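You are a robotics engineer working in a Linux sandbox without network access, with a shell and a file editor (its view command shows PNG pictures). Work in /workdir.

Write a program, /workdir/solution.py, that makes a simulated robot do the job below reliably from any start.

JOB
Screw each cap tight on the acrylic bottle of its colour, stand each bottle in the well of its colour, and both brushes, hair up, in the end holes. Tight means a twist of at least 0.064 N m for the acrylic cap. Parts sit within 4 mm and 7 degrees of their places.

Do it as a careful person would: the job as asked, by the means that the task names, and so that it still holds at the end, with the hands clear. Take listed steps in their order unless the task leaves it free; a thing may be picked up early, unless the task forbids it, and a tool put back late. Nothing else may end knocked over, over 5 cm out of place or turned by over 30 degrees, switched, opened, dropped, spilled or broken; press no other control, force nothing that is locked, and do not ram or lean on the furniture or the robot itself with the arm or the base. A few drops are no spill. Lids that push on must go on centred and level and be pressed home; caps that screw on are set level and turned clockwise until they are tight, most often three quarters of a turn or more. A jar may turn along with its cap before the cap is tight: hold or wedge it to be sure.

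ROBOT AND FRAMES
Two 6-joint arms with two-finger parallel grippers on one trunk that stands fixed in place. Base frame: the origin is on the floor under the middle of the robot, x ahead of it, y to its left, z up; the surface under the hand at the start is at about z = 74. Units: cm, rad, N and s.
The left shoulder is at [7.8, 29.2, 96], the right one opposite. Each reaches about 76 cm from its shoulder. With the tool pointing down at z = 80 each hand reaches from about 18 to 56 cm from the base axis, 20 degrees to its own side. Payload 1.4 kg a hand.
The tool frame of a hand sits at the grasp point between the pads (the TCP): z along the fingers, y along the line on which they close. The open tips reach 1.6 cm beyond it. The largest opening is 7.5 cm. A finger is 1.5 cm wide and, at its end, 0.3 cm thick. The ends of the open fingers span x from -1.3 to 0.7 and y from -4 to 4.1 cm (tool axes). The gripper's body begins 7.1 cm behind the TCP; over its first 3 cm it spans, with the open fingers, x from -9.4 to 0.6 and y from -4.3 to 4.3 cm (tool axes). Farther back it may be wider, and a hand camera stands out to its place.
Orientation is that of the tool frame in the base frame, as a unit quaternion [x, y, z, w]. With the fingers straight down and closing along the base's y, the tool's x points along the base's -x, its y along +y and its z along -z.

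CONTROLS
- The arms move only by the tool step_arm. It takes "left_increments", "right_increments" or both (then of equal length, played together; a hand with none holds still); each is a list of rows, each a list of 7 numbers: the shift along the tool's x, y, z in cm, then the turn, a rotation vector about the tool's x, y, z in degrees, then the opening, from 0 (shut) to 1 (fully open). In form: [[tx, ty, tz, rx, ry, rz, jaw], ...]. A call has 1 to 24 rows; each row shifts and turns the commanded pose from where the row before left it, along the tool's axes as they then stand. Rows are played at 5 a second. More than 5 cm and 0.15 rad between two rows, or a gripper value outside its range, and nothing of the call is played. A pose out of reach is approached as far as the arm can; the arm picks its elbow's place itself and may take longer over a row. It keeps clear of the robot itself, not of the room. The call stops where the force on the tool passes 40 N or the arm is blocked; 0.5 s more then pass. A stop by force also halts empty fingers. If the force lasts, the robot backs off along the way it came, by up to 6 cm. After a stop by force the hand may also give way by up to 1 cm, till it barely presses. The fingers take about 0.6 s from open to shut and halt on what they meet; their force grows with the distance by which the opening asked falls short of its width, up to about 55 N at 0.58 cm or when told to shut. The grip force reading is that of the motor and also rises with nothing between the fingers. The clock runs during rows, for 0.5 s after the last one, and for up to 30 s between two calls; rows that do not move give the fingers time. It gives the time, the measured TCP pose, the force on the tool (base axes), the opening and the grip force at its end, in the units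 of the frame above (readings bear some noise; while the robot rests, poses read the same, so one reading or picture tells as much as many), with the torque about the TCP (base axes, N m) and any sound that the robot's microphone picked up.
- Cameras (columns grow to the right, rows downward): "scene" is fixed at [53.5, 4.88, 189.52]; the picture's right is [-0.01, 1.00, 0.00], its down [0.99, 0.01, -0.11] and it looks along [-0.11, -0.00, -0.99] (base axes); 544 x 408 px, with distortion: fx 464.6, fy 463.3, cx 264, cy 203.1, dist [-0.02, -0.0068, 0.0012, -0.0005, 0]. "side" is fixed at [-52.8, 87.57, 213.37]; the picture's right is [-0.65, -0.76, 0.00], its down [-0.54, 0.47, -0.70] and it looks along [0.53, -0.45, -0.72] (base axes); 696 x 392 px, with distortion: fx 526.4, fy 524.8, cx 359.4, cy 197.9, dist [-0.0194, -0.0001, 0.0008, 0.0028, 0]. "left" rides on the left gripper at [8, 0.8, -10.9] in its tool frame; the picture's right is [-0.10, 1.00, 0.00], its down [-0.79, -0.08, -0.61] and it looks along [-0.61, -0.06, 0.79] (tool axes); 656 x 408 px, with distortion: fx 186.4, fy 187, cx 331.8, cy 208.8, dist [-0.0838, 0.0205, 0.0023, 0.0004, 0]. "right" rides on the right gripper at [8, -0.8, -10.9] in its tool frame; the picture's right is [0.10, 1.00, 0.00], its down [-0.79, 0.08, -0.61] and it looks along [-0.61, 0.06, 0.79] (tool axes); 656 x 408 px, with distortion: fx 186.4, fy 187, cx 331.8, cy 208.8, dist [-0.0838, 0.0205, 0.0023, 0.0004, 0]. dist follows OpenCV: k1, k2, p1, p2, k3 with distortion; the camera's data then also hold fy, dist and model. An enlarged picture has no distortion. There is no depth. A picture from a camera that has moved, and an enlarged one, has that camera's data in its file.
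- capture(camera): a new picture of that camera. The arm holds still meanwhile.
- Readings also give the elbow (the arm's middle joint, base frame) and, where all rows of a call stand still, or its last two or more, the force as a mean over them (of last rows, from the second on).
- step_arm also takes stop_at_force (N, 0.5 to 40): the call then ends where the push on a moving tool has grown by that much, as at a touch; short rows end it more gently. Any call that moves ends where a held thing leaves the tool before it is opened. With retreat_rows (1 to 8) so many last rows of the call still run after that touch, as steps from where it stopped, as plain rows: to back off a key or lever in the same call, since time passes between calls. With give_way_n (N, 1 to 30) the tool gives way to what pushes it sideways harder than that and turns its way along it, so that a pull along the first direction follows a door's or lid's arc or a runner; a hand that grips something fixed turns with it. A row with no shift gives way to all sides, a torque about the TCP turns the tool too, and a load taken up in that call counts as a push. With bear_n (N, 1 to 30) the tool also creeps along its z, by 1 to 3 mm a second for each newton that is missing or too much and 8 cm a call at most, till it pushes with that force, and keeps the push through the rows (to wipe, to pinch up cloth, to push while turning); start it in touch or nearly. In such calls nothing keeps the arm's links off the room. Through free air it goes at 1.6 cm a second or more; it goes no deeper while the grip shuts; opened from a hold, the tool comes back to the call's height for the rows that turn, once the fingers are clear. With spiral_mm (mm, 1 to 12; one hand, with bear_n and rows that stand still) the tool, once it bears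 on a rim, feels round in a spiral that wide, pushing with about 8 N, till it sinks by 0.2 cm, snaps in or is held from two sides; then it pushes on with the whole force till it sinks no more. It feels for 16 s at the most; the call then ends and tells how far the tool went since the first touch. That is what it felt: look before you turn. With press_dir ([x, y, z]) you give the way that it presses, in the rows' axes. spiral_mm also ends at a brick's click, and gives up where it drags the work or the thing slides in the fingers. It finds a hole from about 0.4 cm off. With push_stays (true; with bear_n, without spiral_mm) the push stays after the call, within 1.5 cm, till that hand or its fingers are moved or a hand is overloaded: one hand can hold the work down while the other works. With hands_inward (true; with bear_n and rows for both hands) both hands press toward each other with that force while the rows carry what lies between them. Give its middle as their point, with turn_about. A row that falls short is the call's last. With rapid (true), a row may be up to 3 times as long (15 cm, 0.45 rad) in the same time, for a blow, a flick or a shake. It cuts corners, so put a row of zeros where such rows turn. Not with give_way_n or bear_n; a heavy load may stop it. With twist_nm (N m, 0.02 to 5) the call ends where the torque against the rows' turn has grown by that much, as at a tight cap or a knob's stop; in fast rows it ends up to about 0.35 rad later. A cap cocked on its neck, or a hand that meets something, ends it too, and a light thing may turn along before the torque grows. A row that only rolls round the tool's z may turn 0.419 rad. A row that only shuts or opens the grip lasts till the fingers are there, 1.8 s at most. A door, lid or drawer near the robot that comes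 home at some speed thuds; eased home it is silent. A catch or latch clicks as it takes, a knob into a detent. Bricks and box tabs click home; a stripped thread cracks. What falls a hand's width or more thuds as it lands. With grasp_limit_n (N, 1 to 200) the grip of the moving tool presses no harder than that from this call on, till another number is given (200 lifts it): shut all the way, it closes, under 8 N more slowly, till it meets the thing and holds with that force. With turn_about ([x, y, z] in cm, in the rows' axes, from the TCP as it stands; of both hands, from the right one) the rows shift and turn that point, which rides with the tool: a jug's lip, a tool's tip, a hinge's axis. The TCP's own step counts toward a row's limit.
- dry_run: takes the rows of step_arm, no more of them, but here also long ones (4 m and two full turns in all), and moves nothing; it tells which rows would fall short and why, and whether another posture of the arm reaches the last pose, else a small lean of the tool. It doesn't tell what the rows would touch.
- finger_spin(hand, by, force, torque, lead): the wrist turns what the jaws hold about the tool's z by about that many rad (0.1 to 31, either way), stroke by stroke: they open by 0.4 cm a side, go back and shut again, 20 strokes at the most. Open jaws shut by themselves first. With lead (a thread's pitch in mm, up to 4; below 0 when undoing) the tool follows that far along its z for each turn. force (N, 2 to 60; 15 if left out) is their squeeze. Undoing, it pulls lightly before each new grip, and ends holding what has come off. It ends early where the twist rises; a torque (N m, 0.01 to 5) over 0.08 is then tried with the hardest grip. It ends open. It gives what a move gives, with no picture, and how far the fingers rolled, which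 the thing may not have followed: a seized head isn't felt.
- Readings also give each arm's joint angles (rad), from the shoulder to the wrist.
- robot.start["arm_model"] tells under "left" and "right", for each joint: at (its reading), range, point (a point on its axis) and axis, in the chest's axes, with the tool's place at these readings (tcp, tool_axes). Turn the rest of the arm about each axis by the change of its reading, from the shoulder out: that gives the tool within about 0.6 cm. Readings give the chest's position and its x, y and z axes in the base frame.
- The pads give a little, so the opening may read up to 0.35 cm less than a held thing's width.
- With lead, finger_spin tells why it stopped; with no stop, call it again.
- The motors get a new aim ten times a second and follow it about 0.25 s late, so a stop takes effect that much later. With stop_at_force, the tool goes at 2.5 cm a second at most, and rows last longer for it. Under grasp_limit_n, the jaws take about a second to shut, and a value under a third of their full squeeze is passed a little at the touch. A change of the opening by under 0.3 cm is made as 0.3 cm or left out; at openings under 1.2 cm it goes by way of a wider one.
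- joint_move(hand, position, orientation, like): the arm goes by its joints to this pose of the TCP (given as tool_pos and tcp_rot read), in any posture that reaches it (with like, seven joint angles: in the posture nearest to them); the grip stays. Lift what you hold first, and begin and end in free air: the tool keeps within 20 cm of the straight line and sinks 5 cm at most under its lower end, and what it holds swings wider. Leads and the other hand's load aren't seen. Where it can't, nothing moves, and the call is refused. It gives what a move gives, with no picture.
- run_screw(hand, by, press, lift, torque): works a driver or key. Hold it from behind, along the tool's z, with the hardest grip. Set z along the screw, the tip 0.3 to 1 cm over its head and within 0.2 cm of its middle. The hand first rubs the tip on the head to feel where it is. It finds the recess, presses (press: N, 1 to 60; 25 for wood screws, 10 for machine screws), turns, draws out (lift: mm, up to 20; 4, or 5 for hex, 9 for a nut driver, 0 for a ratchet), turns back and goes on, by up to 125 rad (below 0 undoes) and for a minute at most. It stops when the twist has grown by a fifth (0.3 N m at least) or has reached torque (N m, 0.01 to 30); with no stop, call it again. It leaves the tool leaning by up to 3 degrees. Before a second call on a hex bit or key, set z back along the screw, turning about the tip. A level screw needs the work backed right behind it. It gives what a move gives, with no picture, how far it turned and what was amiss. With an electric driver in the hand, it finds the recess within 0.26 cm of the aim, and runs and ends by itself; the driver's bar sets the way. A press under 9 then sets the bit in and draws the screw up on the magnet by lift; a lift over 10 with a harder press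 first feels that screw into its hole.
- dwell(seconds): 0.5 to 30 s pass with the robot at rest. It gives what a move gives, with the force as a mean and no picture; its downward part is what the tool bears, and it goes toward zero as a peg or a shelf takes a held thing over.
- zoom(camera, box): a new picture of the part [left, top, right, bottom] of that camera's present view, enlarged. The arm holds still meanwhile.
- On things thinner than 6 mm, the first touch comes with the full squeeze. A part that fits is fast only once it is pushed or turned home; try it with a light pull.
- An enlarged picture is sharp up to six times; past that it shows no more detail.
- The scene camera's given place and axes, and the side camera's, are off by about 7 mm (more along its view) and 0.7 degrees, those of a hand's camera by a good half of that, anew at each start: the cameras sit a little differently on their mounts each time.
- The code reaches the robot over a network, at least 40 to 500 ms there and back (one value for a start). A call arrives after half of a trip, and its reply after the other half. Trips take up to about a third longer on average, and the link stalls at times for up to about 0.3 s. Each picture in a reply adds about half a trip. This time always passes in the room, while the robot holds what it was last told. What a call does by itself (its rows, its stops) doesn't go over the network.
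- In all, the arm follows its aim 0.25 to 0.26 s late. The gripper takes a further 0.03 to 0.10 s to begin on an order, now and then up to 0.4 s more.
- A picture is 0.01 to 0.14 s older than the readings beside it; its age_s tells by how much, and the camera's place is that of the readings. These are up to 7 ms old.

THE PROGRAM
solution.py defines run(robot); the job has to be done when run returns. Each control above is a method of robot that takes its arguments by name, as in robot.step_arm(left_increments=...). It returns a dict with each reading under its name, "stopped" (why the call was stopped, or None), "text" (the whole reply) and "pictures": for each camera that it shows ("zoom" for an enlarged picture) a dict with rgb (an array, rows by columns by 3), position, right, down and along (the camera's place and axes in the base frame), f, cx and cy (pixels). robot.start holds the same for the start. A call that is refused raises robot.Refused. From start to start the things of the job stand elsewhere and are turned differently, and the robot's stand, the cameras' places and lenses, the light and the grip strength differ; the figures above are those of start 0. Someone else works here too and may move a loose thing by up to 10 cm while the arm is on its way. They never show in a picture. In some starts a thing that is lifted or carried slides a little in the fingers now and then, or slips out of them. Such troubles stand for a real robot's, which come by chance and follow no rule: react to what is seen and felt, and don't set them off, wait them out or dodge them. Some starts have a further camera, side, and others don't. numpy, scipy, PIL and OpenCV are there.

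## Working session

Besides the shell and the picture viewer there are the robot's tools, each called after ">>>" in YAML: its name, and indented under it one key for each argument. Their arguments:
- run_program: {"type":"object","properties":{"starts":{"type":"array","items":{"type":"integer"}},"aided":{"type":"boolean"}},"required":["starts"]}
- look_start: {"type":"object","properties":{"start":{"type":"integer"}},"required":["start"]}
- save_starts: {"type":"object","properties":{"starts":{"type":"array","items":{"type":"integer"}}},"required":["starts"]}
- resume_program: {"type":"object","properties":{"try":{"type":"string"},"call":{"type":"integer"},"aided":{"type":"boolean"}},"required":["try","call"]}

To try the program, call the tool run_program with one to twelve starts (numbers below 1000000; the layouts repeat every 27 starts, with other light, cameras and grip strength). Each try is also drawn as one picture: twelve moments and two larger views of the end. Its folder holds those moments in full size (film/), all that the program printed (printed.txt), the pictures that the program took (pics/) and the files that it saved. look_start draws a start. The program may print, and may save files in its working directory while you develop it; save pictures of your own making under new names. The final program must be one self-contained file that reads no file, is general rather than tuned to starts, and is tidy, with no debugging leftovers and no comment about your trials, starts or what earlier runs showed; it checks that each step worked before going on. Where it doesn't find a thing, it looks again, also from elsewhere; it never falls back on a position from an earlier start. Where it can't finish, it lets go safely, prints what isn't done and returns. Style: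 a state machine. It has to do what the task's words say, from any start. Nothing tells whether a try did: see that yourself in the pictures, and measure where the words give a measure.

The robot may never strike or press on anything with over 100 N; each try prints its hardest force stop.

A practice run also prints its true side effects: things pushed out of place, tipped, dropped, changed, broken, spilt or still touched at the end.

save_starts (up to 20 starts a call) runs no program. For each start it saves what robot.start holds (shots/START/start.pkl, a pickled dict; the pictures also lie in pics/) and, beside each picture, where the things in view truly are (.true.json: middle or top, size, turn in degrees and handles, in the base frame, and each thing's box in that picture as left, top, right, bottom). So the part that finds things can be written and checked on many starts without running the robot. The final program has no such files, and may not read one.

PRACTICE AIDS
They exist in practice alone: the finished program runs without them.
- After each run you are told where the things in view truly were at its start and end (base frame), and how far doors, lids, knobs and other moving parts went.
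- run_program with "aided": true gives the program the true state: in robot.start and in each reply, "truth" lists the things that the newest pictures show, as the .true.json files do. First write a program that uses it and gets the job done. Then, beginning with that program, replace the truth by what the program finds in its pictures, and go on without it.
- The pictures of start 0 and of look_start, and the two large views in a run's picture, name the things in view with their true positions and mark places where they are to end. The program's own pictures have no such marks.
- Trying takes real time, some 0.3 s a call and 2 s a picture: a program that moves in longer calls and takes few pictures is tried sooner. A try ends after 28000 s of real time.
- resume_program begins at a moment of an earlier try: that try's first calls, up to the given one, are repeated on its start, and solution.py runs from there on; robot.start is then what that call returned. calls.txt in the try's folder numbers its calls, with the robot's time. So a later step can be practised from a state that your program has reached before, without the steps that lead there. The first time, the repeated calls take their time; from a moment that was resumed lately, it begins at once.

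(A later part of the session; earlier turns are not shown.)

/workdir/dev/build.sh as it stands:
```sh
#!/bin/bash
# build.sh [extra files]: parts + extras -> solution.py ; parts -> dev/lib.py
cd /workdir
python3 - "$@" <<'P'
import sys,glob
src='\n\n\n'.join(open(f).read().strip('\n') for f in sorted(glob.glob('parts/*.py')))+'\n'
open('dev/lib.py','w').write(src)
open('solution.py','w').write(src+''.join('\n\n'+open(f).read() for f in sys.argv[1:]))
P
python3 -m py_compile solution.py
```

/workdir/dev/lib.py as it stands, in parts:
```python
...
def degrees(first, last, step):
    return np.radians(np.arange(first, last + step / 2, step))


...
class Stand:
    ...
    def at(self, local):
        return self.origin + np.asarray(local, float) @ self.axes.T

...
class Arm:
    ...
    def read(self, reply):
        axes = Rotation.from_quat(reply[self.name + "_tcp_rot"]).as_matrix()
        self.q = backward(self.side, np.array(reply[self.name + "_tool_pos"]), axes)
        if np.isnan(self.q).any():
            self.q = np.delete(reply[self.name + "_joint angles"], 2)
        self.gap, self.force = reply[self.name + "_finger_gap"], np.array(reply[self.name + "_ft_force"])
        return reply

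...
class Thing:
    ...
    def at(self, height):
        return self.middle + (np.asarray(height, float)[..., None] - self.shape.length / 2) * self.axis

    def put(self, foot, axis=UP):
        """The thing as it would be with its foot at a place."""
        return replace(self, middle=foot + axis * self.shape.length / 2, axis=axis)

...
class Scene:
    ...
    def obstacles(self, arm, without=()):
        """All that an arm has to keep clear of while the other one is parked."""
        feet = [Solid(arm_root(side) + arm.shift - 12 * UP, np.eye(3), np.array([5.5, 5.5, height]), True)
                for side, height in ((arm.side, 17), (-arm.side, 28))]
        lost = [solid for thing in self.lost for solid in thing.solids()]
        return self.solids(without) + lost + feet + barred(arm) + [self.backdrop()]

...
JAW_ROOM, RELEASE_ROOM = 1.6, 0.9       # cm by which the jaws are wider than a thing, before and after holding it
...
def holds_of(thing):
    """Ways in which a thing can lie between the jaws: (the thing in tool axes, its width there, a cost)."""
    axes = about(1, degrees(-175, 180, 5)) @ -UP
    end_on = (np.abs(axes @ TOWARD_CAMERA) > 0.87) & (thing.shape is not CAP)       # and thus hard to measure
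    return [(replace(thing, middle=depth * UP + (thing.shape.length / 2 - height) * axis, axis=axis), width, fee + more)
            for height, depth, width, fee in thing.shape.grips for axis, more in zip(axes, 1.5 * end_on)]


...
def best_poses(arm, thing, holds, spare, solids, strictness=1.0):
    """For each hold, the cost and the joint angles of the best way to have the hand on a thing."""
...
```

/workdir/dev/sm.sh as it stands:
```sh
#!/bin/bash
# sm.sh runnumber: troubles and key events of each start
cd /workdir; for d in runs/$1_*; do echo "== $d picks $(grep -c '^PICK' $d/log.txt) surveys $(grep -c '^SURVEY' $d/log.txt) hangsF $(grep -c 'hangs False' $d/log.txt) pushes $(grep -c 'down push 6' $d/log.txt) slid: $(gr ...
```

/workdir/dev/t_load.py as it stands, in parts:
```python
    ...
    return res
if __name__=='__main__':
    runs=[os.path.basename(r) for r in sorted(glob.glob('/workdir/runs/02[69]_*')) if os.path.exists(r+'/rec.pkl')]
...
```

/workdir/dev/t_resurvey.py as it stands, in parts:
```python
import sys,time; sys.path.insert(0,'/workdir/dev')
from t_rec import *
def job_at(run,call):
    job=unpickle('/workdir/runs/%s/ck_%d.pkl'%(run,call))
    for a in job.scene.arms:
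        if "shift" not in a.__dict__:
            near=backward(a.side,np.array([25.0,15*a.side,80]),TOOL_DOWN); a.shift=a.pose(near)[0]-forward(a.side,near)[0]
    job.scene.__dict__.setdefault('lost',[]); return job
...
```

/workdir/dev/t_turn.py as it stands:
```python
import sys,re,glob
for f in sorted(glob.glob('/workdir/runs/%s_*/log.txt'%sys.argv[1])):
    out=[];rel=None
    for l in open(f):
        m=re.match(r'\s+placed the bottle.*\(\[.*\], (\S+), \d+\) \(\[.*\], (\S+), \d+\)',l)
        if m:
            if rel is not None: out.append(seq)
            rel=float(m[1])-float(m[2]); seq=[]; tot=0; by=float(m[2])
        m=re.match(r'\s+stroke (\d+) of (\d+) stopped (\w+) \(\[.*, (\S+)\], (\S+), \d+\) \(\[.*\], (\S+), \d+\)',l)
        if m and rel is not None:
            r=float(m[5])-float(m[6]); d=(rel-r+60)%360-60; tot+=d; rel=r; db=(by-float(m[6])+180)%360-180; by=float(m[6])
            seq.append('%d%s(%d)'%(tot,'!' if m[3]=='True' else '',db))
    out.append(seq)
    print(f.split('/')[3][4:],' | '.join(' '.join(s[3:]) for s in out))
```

```bash
cd /workdir; python3 dev/t_turn.py 031; bash dev/sm.sh 031 | grep -v "stops so far" | cut -c1-220
```

```text
start107 446(2) 594!(2) 707(4) 720!(16) 720(3) | 447(1) 595!(2) 713(3) 720(23) 720!(30) 720(2) | 447(1) 596!(1) 708!(2) 720(6) | 447(2) 596(1) 721!(15) 720!(2) 721(8)
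start48 448(1) 597!(1) 711!(2) 719(-3) | 442(4) 590!(2) 709(2) 720!(19) 720(2) | 442(3) 589!(3) 721!(5) 720(4) | 445(1) 594!(1) 715(6) 720!(25) 720(3) | 444(2) 593!(2) 711!(6) 720(2)
start50 448(1) 596!(2) 720!(7) 721(2) | 448(1) 597(1) 719!(18) 720!(15) 720(2) | 447(2) 596(1) 719!(17) 719!(2) 720(1) | 447(2) 596(2) 720!(16) 720!(3) 721(3) | 446(1) 594(2) 714!(21) 719!(-3) 720(2)
start51 448(1) 597(1) 721!(17) 720!(2) 721(2) | 446(2) 595!(2) 714(3) 720!(24) 720(2) | 446(2) 596!(1) 708!(5) 720(5) | 445(2) 595(1) 715!(20) 719!(-2) 719(2) | 443(3) 592!(2) 710!(11) 721(0)
start61 448(1) 598!(1) 715(1) 720!(25) 720(2) | 447(1) 596(1) 720!(16) 720!(2) 719(2) | 447(1) 597(0) 719!(18) 719!(1) 720(2) | 449(0) 597(1) 720!(18) 720!(1) 720(4) | 447(1) 598(0) 720!(18) 720!(2) 720(3)
start65 448(1) 597!(1) 719!(2) 720(1) | 447(1) 596!(1) 718!(14) 720(8) | 445(1) 594!(1) 717!(2) 720(3) | 446(1) 595(1) 719!(16) 720!(12) 720(3) | 446(2) 595!(1) 715!(2) 719(4)
start70 444(1) 593!(2) 712(7) 720(23) 720(30) 720!(30) 720(2) | 447(2) 596!(1) 720!(16) 720(2) | 443(2) 591(2) 714!(17) 719(4) 720(29) 720(25) 720(26) 720(30) 720(30) | 448(1) 597!(2) 710!(2) 720(3) | 447(3) 596!(2) 713!(4) 721(3)
start79 447(0) 595!(2) 715(5) 720!(25) 720(3) | 446(2) 595(1) 720!(15) 720!(6) 720(2) | 446(1) 595(1) 720!(15) 720!(2) 720(2) | 447(2) 595(2) 715!(21) 719!(-3) 720(10) | 445(1) 594(1) 719!(15) 719!(2) 719(2)
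start81 444(3) 591!(3) 712(5) 721!(21) 721(3) | 438(5) 586!(2) 710!(4) 720(3) | 445(2) 592(2) 720!(13) 720!(2) 720(4) | 446(1) 594!(1) 707!(0) 720(3) | 446(2) 594(2) 713!(22) 720!(3) 720(2)
start83 444(3) 592(3) 713!(20) 720!(-4) 721(2) | 442(3) 589!(3) 705!(5) 721(8) | 445(2) 593!(3) 717!(11) 719(2) | 442(5) 588!(4) 708!(7) 719(-2) | 449(0) 598(2) 720!(17) 720!(2) 720(3)
start85 440(3) 588(2) 711!(17) 720(3) 720!(29) 720(4) | 444(2) 592!(2) 715!(3) 721(15) | 442(2) 590!(2) 714(9) 720!(24) 720(3) | 445(2) 594!(2) 714!(6) 721(6) | 442(3) 590!(2) 709(4) 719(20) 720!(29) 720(3)
start87 445(2) 595(1) 720!(15) 720!(2) 720(2) | 448(0) 597(1) 719!(18) 720!(1) 720(2) | 446(1) 594(2) 718!(16) 718!(2) 719(3) | 447(1) 595!(2) 717!(3) 719(-1) | 448(1) 597(2) 719!(18) 720!(1) 719(2)
== runs/031_start107 picks 20 surveys 5 hangsF 0 pushes 13 slid: 0.81 0.48  calls 1151 t 2171.3 cpu 168 MB 299
   PICK 731:   !!! Trouble('the cap of well 4 is not to be seen where it should be') 
== runs/031_start48 picks 19 surveys 1 hangsF 4 pushes 21 slid:  calls 1073 t 1878.0 cpu 121 MB 297
   TIGHTEN 762:       ABSENT #764 the bottle of well 5 share 0.47 n 43 paint 0.36
== runs/031_start50 picks 20 surveys 3 hangsF 0 pushes 15 slid: 0.6  calls 1074 t 1843.2 cpu 132 MB 300
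   PLACE 201:   !!! Trouble('the right arm was stopped: stopped in row 6 (right hand): the held thing left the tool; the commanded pose is now the mea
   TIGHTEN 597:       ABSENT #599 the bottle of well 4 share 0.44 n 41 paint 0.07
   PICK 673:   !!! Trouble('there is no room for the fingers at the cap of well 5') 
== runs/031_start51 picks 22 surveys 1 hangsF 0 pushes 17 slid:  calls 1065 t 2035.8 cpu 138 MB 292
== runs/031_start61 picks 22 surveys 1 hangsF 2 pushes 18 slid: 0.55  calls 1120 t 1890.6 cpu 131 MB 298
== runs/031_start65 picks 22 surveys 2 hangsF 2 pushes 20 slid: 1.89  calls 1118 t 2104.9 cpu 140 MB 301
   PICK 127:   !!! Trouble('the cap of well 1 is not to be seen where it should be') 
   TIGHTEN 483:       ABSENT #485 the bottle of well 3 share 0.35 n 32 paint 0.43
   TIGHTEN 767:       ABSENT #769 the bottle of well 5 share 0.48 n 45 paint 0.00
== runs/031_start70 picks 25 surveys 1 hangsF 0 pushes 15 slid:  calls 1188 t 1961.9 cpu 149 MB 300
== runs/031_start79 picks 21 surveys 1 hangsF 4 pushes 21 slid:  calls 1105 t 1864.4 cpu 129 MB 297
== runs/031_start81 picks 24 surveys 1 hangsF 0 pushes 15 slid:  calls 1119 t 2154.9 cpu 146 MB 293
== runs/031_start83 picks 20 surveys 1 hangsF 0 pushes 15 slid:  calls 998 t 1856.5 cpu 122 MB 294
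== runs/031_start85 picks 20 surveys 1 hangsF 0 pushes 15 slid: 0.75 0.77  calls 1035 t 1848.7 cpu 133 MB 299
   TIGHTEN 560:       ABSENT #562 the bottle of well 5 share 0.40 n 36 paint 0.28
== runs/031_start87 picks 19 surveys 1 hangsF 0 pushes 16 slid: 0.56  calls 991 t 1664.5 cpu 131 MB 298
```

```bash
cd /workdir; grep -n "^[A-Z]\|!!!\|MISSING\|cap of well 4" runs/031_start107/log.txt | cut -c1-200 | head -120
```

```text
1:START call 0 t 0 cpu 0 
5:SURVEY call 47 t 104 cpu 6 
19:      the cap of well 4 2.12 (array([ 20.03, -16.25,  75.63]), 'err [-0.08 -0.07  0.03] tilt 0.5/0')
21:CHOOSE call 90 t 186 cpu 22 
22:PICK call 90 t 186 cpu 25 the bottle of well 1 right cost 1.88 lean 30 held -30 from [ 61.6  -11.75  78.99] -> [ 33.54 -34.79  74.6 ] 
28:PLACE call 105 t 233 cpu 26 
46:CHOOSE call 122 t 257 cpu 28 
47:PICK call 122 t 257 cpu 31 the cap of well 1 right cost 4.78 lean 20 held -20 from [ 42.51 -34.9   75.64] -> [ 27.8  -17.85  74.6 ] 
51:PLACE call 130 t 274 cpu 32 
64:CHOOSE call 141 t 289 cpu 33 
65:PICK call 141 t 289 cpu 33 the cap of well 1 right cost 1.97 lean 0 held 0 from [ 27.91 -17.84  75.58] -> [ 33.42 -34.63  83.01] ONTO
69:PLACE call 149 t 302 cpu 34 
98:CHOOSE call 181 t 345 cpu 36 
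99:TIGHTEN call 181 t 345 cpu 36 the bottle of well 1
158:CHOOSE call 257 t 497 cpu 41 
159:PICK call 257 t 497 cpu 44 the bottle of well 2 left cost 1.64 lean 15 held -15 from [52.97 20.74 79.06] -> [ 27.8  -17.85  74.6 ] 
163:PLACE call 266 t 518 cpu 44 
176:CHOOSE call 277 t 537 cpu 46 
177:PICK call 277 t 537 cpu 49 the cap of well 2 right cost 5.20 lean 20 held -20 from [ 26.12 -25.52  75.65] -> [ 29.33 -41.89  74.6 ] 
181:PLACE call 289 t 563 cpu 50 
194:CHOOSE call 301 t 582 cpu 51 
195:PICK call 301 t 582 cpu 51 the cap of well 2 right cost 1.89 lean 0 held 0 from [ 29.32 -41.95  75.66] -> [ 27.76 -17.83  83.05] ONTO
199:PLACE call 309 t 595 cpu 51 
228:CHOOSE call 335 t 630 cpu 54 
229:TIGHTEN call 335 t 630 cpu 54 the bottle of well 2
295:CHOOSE call 418 t 789 cpu 59 
296:PICK call 418 t 789 cpu 62 the bottle of well 3 right cost 1.47 lean 0 held 0 from [ 22.73 -33.88  78.98] -> [ 26.43 -27.76  74.6 ] 
300:PLACE call 426 t 807 cpu 62 
313:CHOOSE call 437 t 821 cpu 64 
314:PICK call 437 t 821 cpu 66 the cap of well 3 left cost 6.64 lean 35 held -35 from [64.77  8.92 75.64] -> [ 24.94 -12.21  74.6 ] 
318:PLACE call 447 t 843 cpu 67 
331:CHOOSE call 459 t 861 cpu 68 
332:PICK call 459 t 861 cpu 68 the cap of well 3 right cost 1.89 lean 0 held 0 from [ 25.02 -12.12  75.68] -> [ 26.39 -27.59  83.03] ONTO
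336:PLACE call 469 t 883 cpu 69 
365:CHOOSE call 499 t 923 cpu 71 
366:TIGHTEN call 499 t 923 cpu 71 the bottle of well 3
418:CHOOSE call 561 t 1061 cpu 76 
419:PICK call 561 t 1061 cpu 78 the bottle of well 4 right cost 2.12 lean 25 held -25 from [51.11  4.48 79.01] -> [ 27.91 -40.48  74.6 ] 
423:PLACE call 568 t 1077 cpu 79 
440:CHOOSE call 584 t 1102 cpu 81 
441:PICK call 584 t 1102 cpu 82 the cap of well 5 right cost 2.08 lean 3 held 0 from [37.65  5.34 75.59] -> [ 44.6  -28.31  82.94] ONTO
445:PLACE call 592 t 1117 cpu 82 
474:CHOOSE call 625 t 1163 cpu 84 
475:TIGHTEN call 625 t 1163 cpu 84 the bottle of well 5
534:CHOOSE call 709 t 1322 cpu 90 
535:PICK call 709 t 1322 cpu 95 the bottle of well 2 left cost 1.55 lean 15 held -15 from [ 28.78 -17.16  79.54] -> [50.3   7.72 74.6 ] 
539:PLACE call 720 t 1350 cpu 96 
552:CHOOSE call 731 t 1368 cpu 97 
553:PICK call 731 t 1368 cpu 98 the cap of well 4 right cost 2.28 lean 10 held 10 from [ 20.03 -16.25  75.63] -> [ 27.75 -40.71  82.99] ONTO
557:  !!! Trouble('the cap of well 4 is not to be seen where it should be') 
558:RECOVER call 739 t 1383 cpu 98 
559:SURVEY call 740 t 1385 cpu 98 
570:      the cap of well 4 2.12 (array([ 16.03, -23.92,  75.64]), 'err [-0.02 -0.03  0.04] tilt 0.5/0')
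571:CHOOSE call 782 t 1463 cpu 107 
572:PICK call 782 t 1463 cpu 108 the bottle of well 1 right cost 1.43 lean 0 held 0 from [ 33.06 -33.98  79.47] -> [ 39.98 -22.6   75.2 ] 
576:PLACE call 792 t 1489 cpu 109 
593:CHOOSE call 807 t 1509 cpu 111 
594:PICK call 807 t 1509 cpu 114 the bottle of well 2 left cost 3.03 lean 10 held -10 from [50.14  7.67 79.49] -> [ 26.38 -16.44  74.6 ] 
598:PLACE call 816 t 1531 cpu 114 
611:CHOOSE call 828 t 1551 cpu 116 
612:PICK call 828 t 1551 cpu 117 the bottle of well 2 right cost 1.43 lean 0 held 0 from [ 26.43 -16.33  79.61] -> [ 43.78 -18.76  75.2 ] 
616:PLACE call 838 t 1574 cpu 118 
633:CHOOSE call 855 t 1597 cpu 120 
634:PICK call 855 t 1597 cpu 121 the bottle of well 3 right cost 1.43 lean 0 held 0 from [ 26.65 -27.58  79.42] -> [ 47.58 -14.92  75.2 ] 
638:PLACE call 862 t 1609 cpu 122 
655:CHOOSE call 877 t 1631 cpu 124 
656:PICK call 877 t 1631 cpu 127 the bottle of well 5 right cost 3.09 lean 20 held -20 from [ 43.88 -28.73  79.56] -> [55.18 -7.25 75.2 ] 
660:PLACE call 885 t 1647 cpu 128 
683:CHOOSE call 909 t 1681 cpu 130 
684:PICK call 909 t 1681 cpu 132 a brush left cost 5.18 lean 25 held -65 from [39.11 -6.12 76.32] -> [ 36.82 -25.8   75.2 ] 
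688:PLACE call 925 t 1713 cpu 132 
716:CHOOSE call 953 t 1754 cpu 134 
717:PICK call 953 t 1754 cpu 135 a brush left cost 5.24 lean 25 held -65 from [35.69 -2.74 76.3 ] -> [58.35 -4.05 75.2 ] 
721:PLACE call 965 t 1775 cpu 135 
742:CHOOSE call 986 t 1808 cpu 136 
743:VERIFY call 986 t 1808 cpu 137 
744:SURVEY call 995 t 1829 cpu 139 
755:      the cap of well 4 2.12 (array([ 16.02, -23.9 ,  75.69]), 'err [-0.02  0.    0.09] tilt 0.5/0')
756:CHOOSE call 1037 t 1917 cpu 146 
757:VERIFY call 1037 t 1917 cpu 146 
758:SURVEY call 1045 t 1940 cpu 149 
769:      the cap of well 4 2.12 (array([ 16.05, -23.95,  75.67]), 'err [-0.   -0.05  0.07] tilt 0.6/0')
770:CHOOSE call 1089 t 2032 cpu 155 
771:VERIFY call 1089 t 2032 cpu 156 
772:SURVEY call 1097 t 2054 cpu 158 
783:      the cap of well 4 2.12 (array([ 16.05, -23.96,  75.67]), 'err [ 0.   -0.06  0.07] tilt 0.6/0')
784:CHOOSE call 1141 t 2141 cpu 165 
785:VERIFY call 1141 t 2141 cpu 165 
786:FINISH call 1149 t 2164 cpu 167 
```

View /workdir/runs/031_start107/film.png

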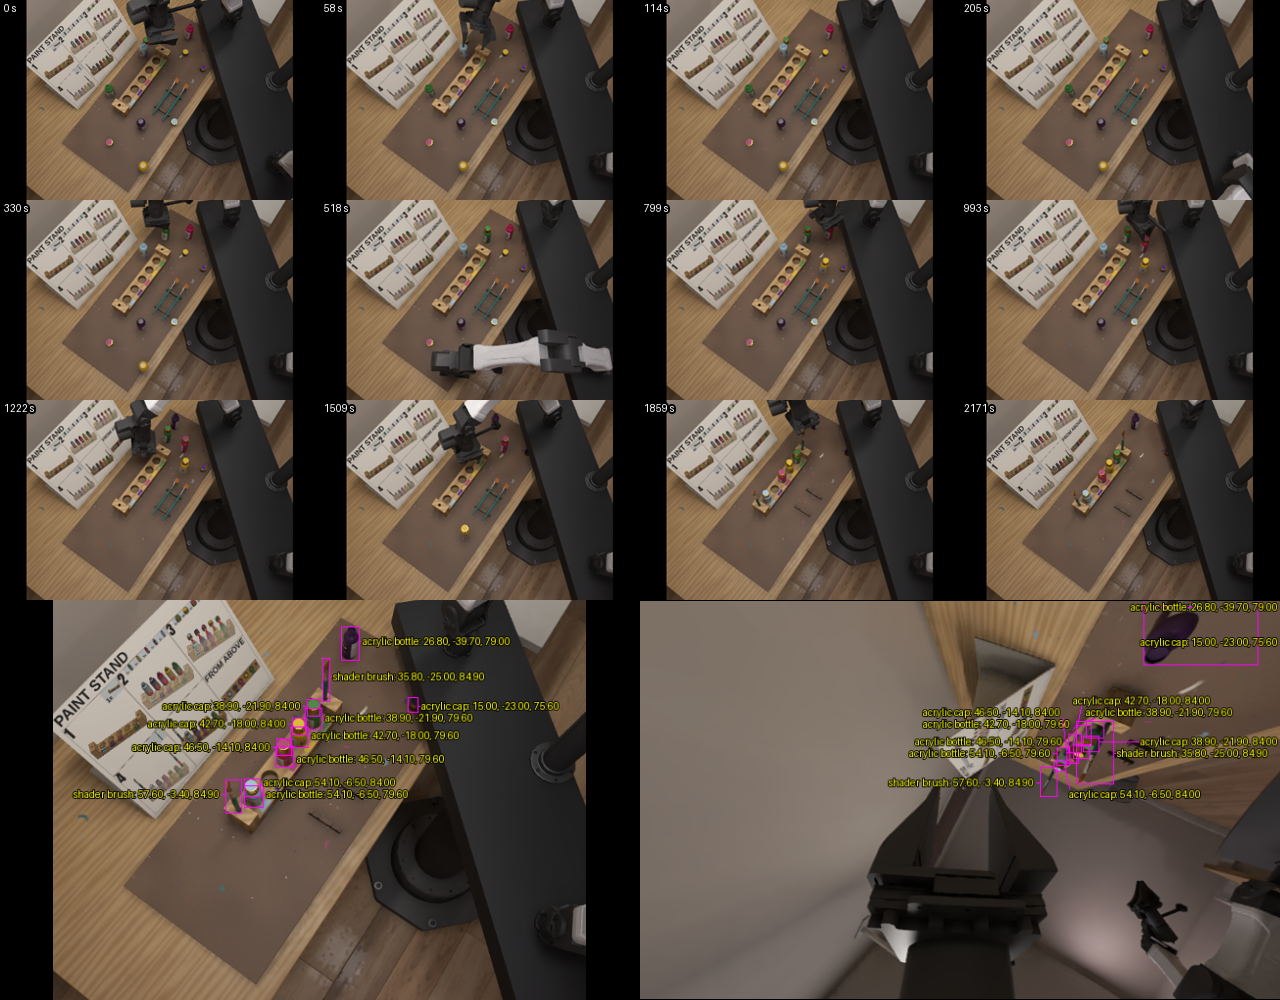

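```bash
cd /workdir; cat dev/t_resurvey.py | head -40; cat > /tmp/t1.py <<'P'
import sys; sys.path.insert(0,'/workdir/dev')
exec(open('/workdir/dev/t_resurvey.py').read().split('if __name__')[0])
job=job_at('031_start107',1037); sc=job.scene
cap=sc.caps[3]; print(cap.middle,[a.shift for a in sc.arms])
m0=cap.middle.copy()
for dx in np.arange(0,3.1,0.25):
    cap.middle=m0+[dx,0,0]
    out=[]
    for arm in sc.arms:
        H=holds_of(cap)
        for strict in (1.0,0.3):
            c,q=best_poses(arm,cap.put(cap.at(0)),H,JAW_ROOM,sc.obstacles(arm,[cap]),strict)
            i=c.argmin(); out.append('%s s%.1f %.2f %.0f'%(arm.name,strict,c[i],np.degrees(np.arctan2(H[i][0].axis[0],-H[i][0].axis[2]))))
    print(dx,out)
P
python3 /tmp/t1.py
```

```text
import sys,time; sys.path.insert(0,'/workdir/dev')
from t_rec import *
def job_at(run,call):
    job=unpickle('/workdir/runs/%s/ck_%d.pkl'%(run,call))
    for a in job.scene.arms:
        if "shift" not in a.__dict__:
            near=backward(a.side,np.array([25.0,15*a.side,80]),TOOL_DOWN); a.shift=a.pose(near)[0]-forward(a.side,near)[0]
    job.scene.__dict__.setdefault('lost',[]); return job
def views_of(run,job,a,b):
    w=job.worker; out=[]
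    calls=[int(l.split()[0]) for l in open('/workdir/runs/%s/calls.txt'%run) if 'zoom' in l]
    files=sorted(glob.glob('/workdir/runs/%s/pics/*_zoom.png'%run),key=lambda f:int(os.path.basename(f).split('_')[0]))
    for n,f in zip(calls,files):
        if not a<=n<=b: continue
        v=View(pic(f)); v.n=n
        if norm(v.stated_place-w.overhead.full.stated_place)<1: v.place,v.axes=w.overhead.pose_of(v); locate_camera(job.scene,v,(0.002,0.15),w.rng)
        else:
            arm=max(w.arms,key=lambda a:np.nan_to_num(joint_room(a.camera.joints_of(v)),nan=-9)+0.01*a.side*v.stated_place[1])
            best=None
            for arm in w.arms:
                q=arm.camera.joints_of(v)
                if np.isnan(q).any() or joint_room(q)<0: continue
                u=View(pic(f)); u.n=n; u.place,u.axes=arm.camera.pose_at(q); u.hand=(arm.pose(q),arm.gap); u.hidden=finger_mask(u).astype(np.uint8)
                c=locate_camera(job.scene,u,(0.012,0.35),w.rng)+0.01*arm.side*v.stated_place[1]
                if best is None or c>best[0]: best=(c,u)
            v=best[1]
        out.append(v)
    return out
[ 16.02 -23.9   75.69] [array([ 1.27, -0.01, -0.28]), array([ 0.99, -1.76, -0.1 ])]
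0.0 ['left s1.0 inf 175', 'left s0.3 inf 175', 'right s1.0 inf 175', 'right s0.3 inf 175']
0.25 ['left s1.0 inf 175', 'left s0.3 inf 175', 'right s1.0 inf 175', 'right s0.3 inf 175']
0.5 ['left s1.0 inf 175', 'left s0.3 inf 175', 'right s1.0 inf 175', 'right s0.3 inf 175']
0.75 ['left s1.0 inf 175', 'left s0.3 inf 175', 'right s1.0 inf 175', 'right s0.3 inf 175']
1.0 ['left s1.0 inf 175', 'left s0.3 inf 175', 'right s1.0 inf 175', 'right s0.3 inf 175']
1.25 ['left s1.0 inf 175', 'left s0.3 inf 175', 'right s1.0 0.77 25', 'right s0.3 0.77 25']
1.5 ['left s1.0 inf 175', 'left s0.3 inf 175', 'right s1.0 0.68 25', 'right s0.3 0.68 25']
1.75 ['left s1.0 inf 175', 'left s0.3 inf 175', 'right s1.0 0.61 25', 'right s0.3 0.61 25']
2.0 ['left s1.0 inf 175', 'left s0.3 1.75 40', 'right s1.0 0.51 20', 'right s0.3 0.51 20']
2.25 ['left s1.0 inf 175', 'left s0.3 1.75 40', 'right s1.0 0.45 15', 'right s0.3 0.45 15']
2.5 ['left s1.0 1.26 35', 'left s0.3 1.26 35', 'right s1.0 0.45 15', 'right s0.3 0.45 15']
2.75 ['left s1.0 1.24 30', 'left s0.3 1.24 30', 'right s1.0 0.40 10', 'right s0.3 0.40 10']
3.0 ['left s1.0 1.24 30', 'left s0.3 1.24 30', 'right s1.0 0.40 10', 'right s0.3 0.40 10']
```

```bash
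cd /workdir; dev/build.sh; cp -r parts /tmp/parts_032; wc -l solution.py; grep -n "open(\|pickle\|truth\|import " solution.py
```

```text
2209 solution.py
9:from contextlib import contextmanager, suppress
10:from dataclasses import dataclass, replace
11:from enum import Enum
12:from functools import cached_property
13:from itertools import chain
15:import cv2
16:import numpy as np
17:from scipy.optimize import least_squares
18:from scipy.spatial.transform import Rotation
```

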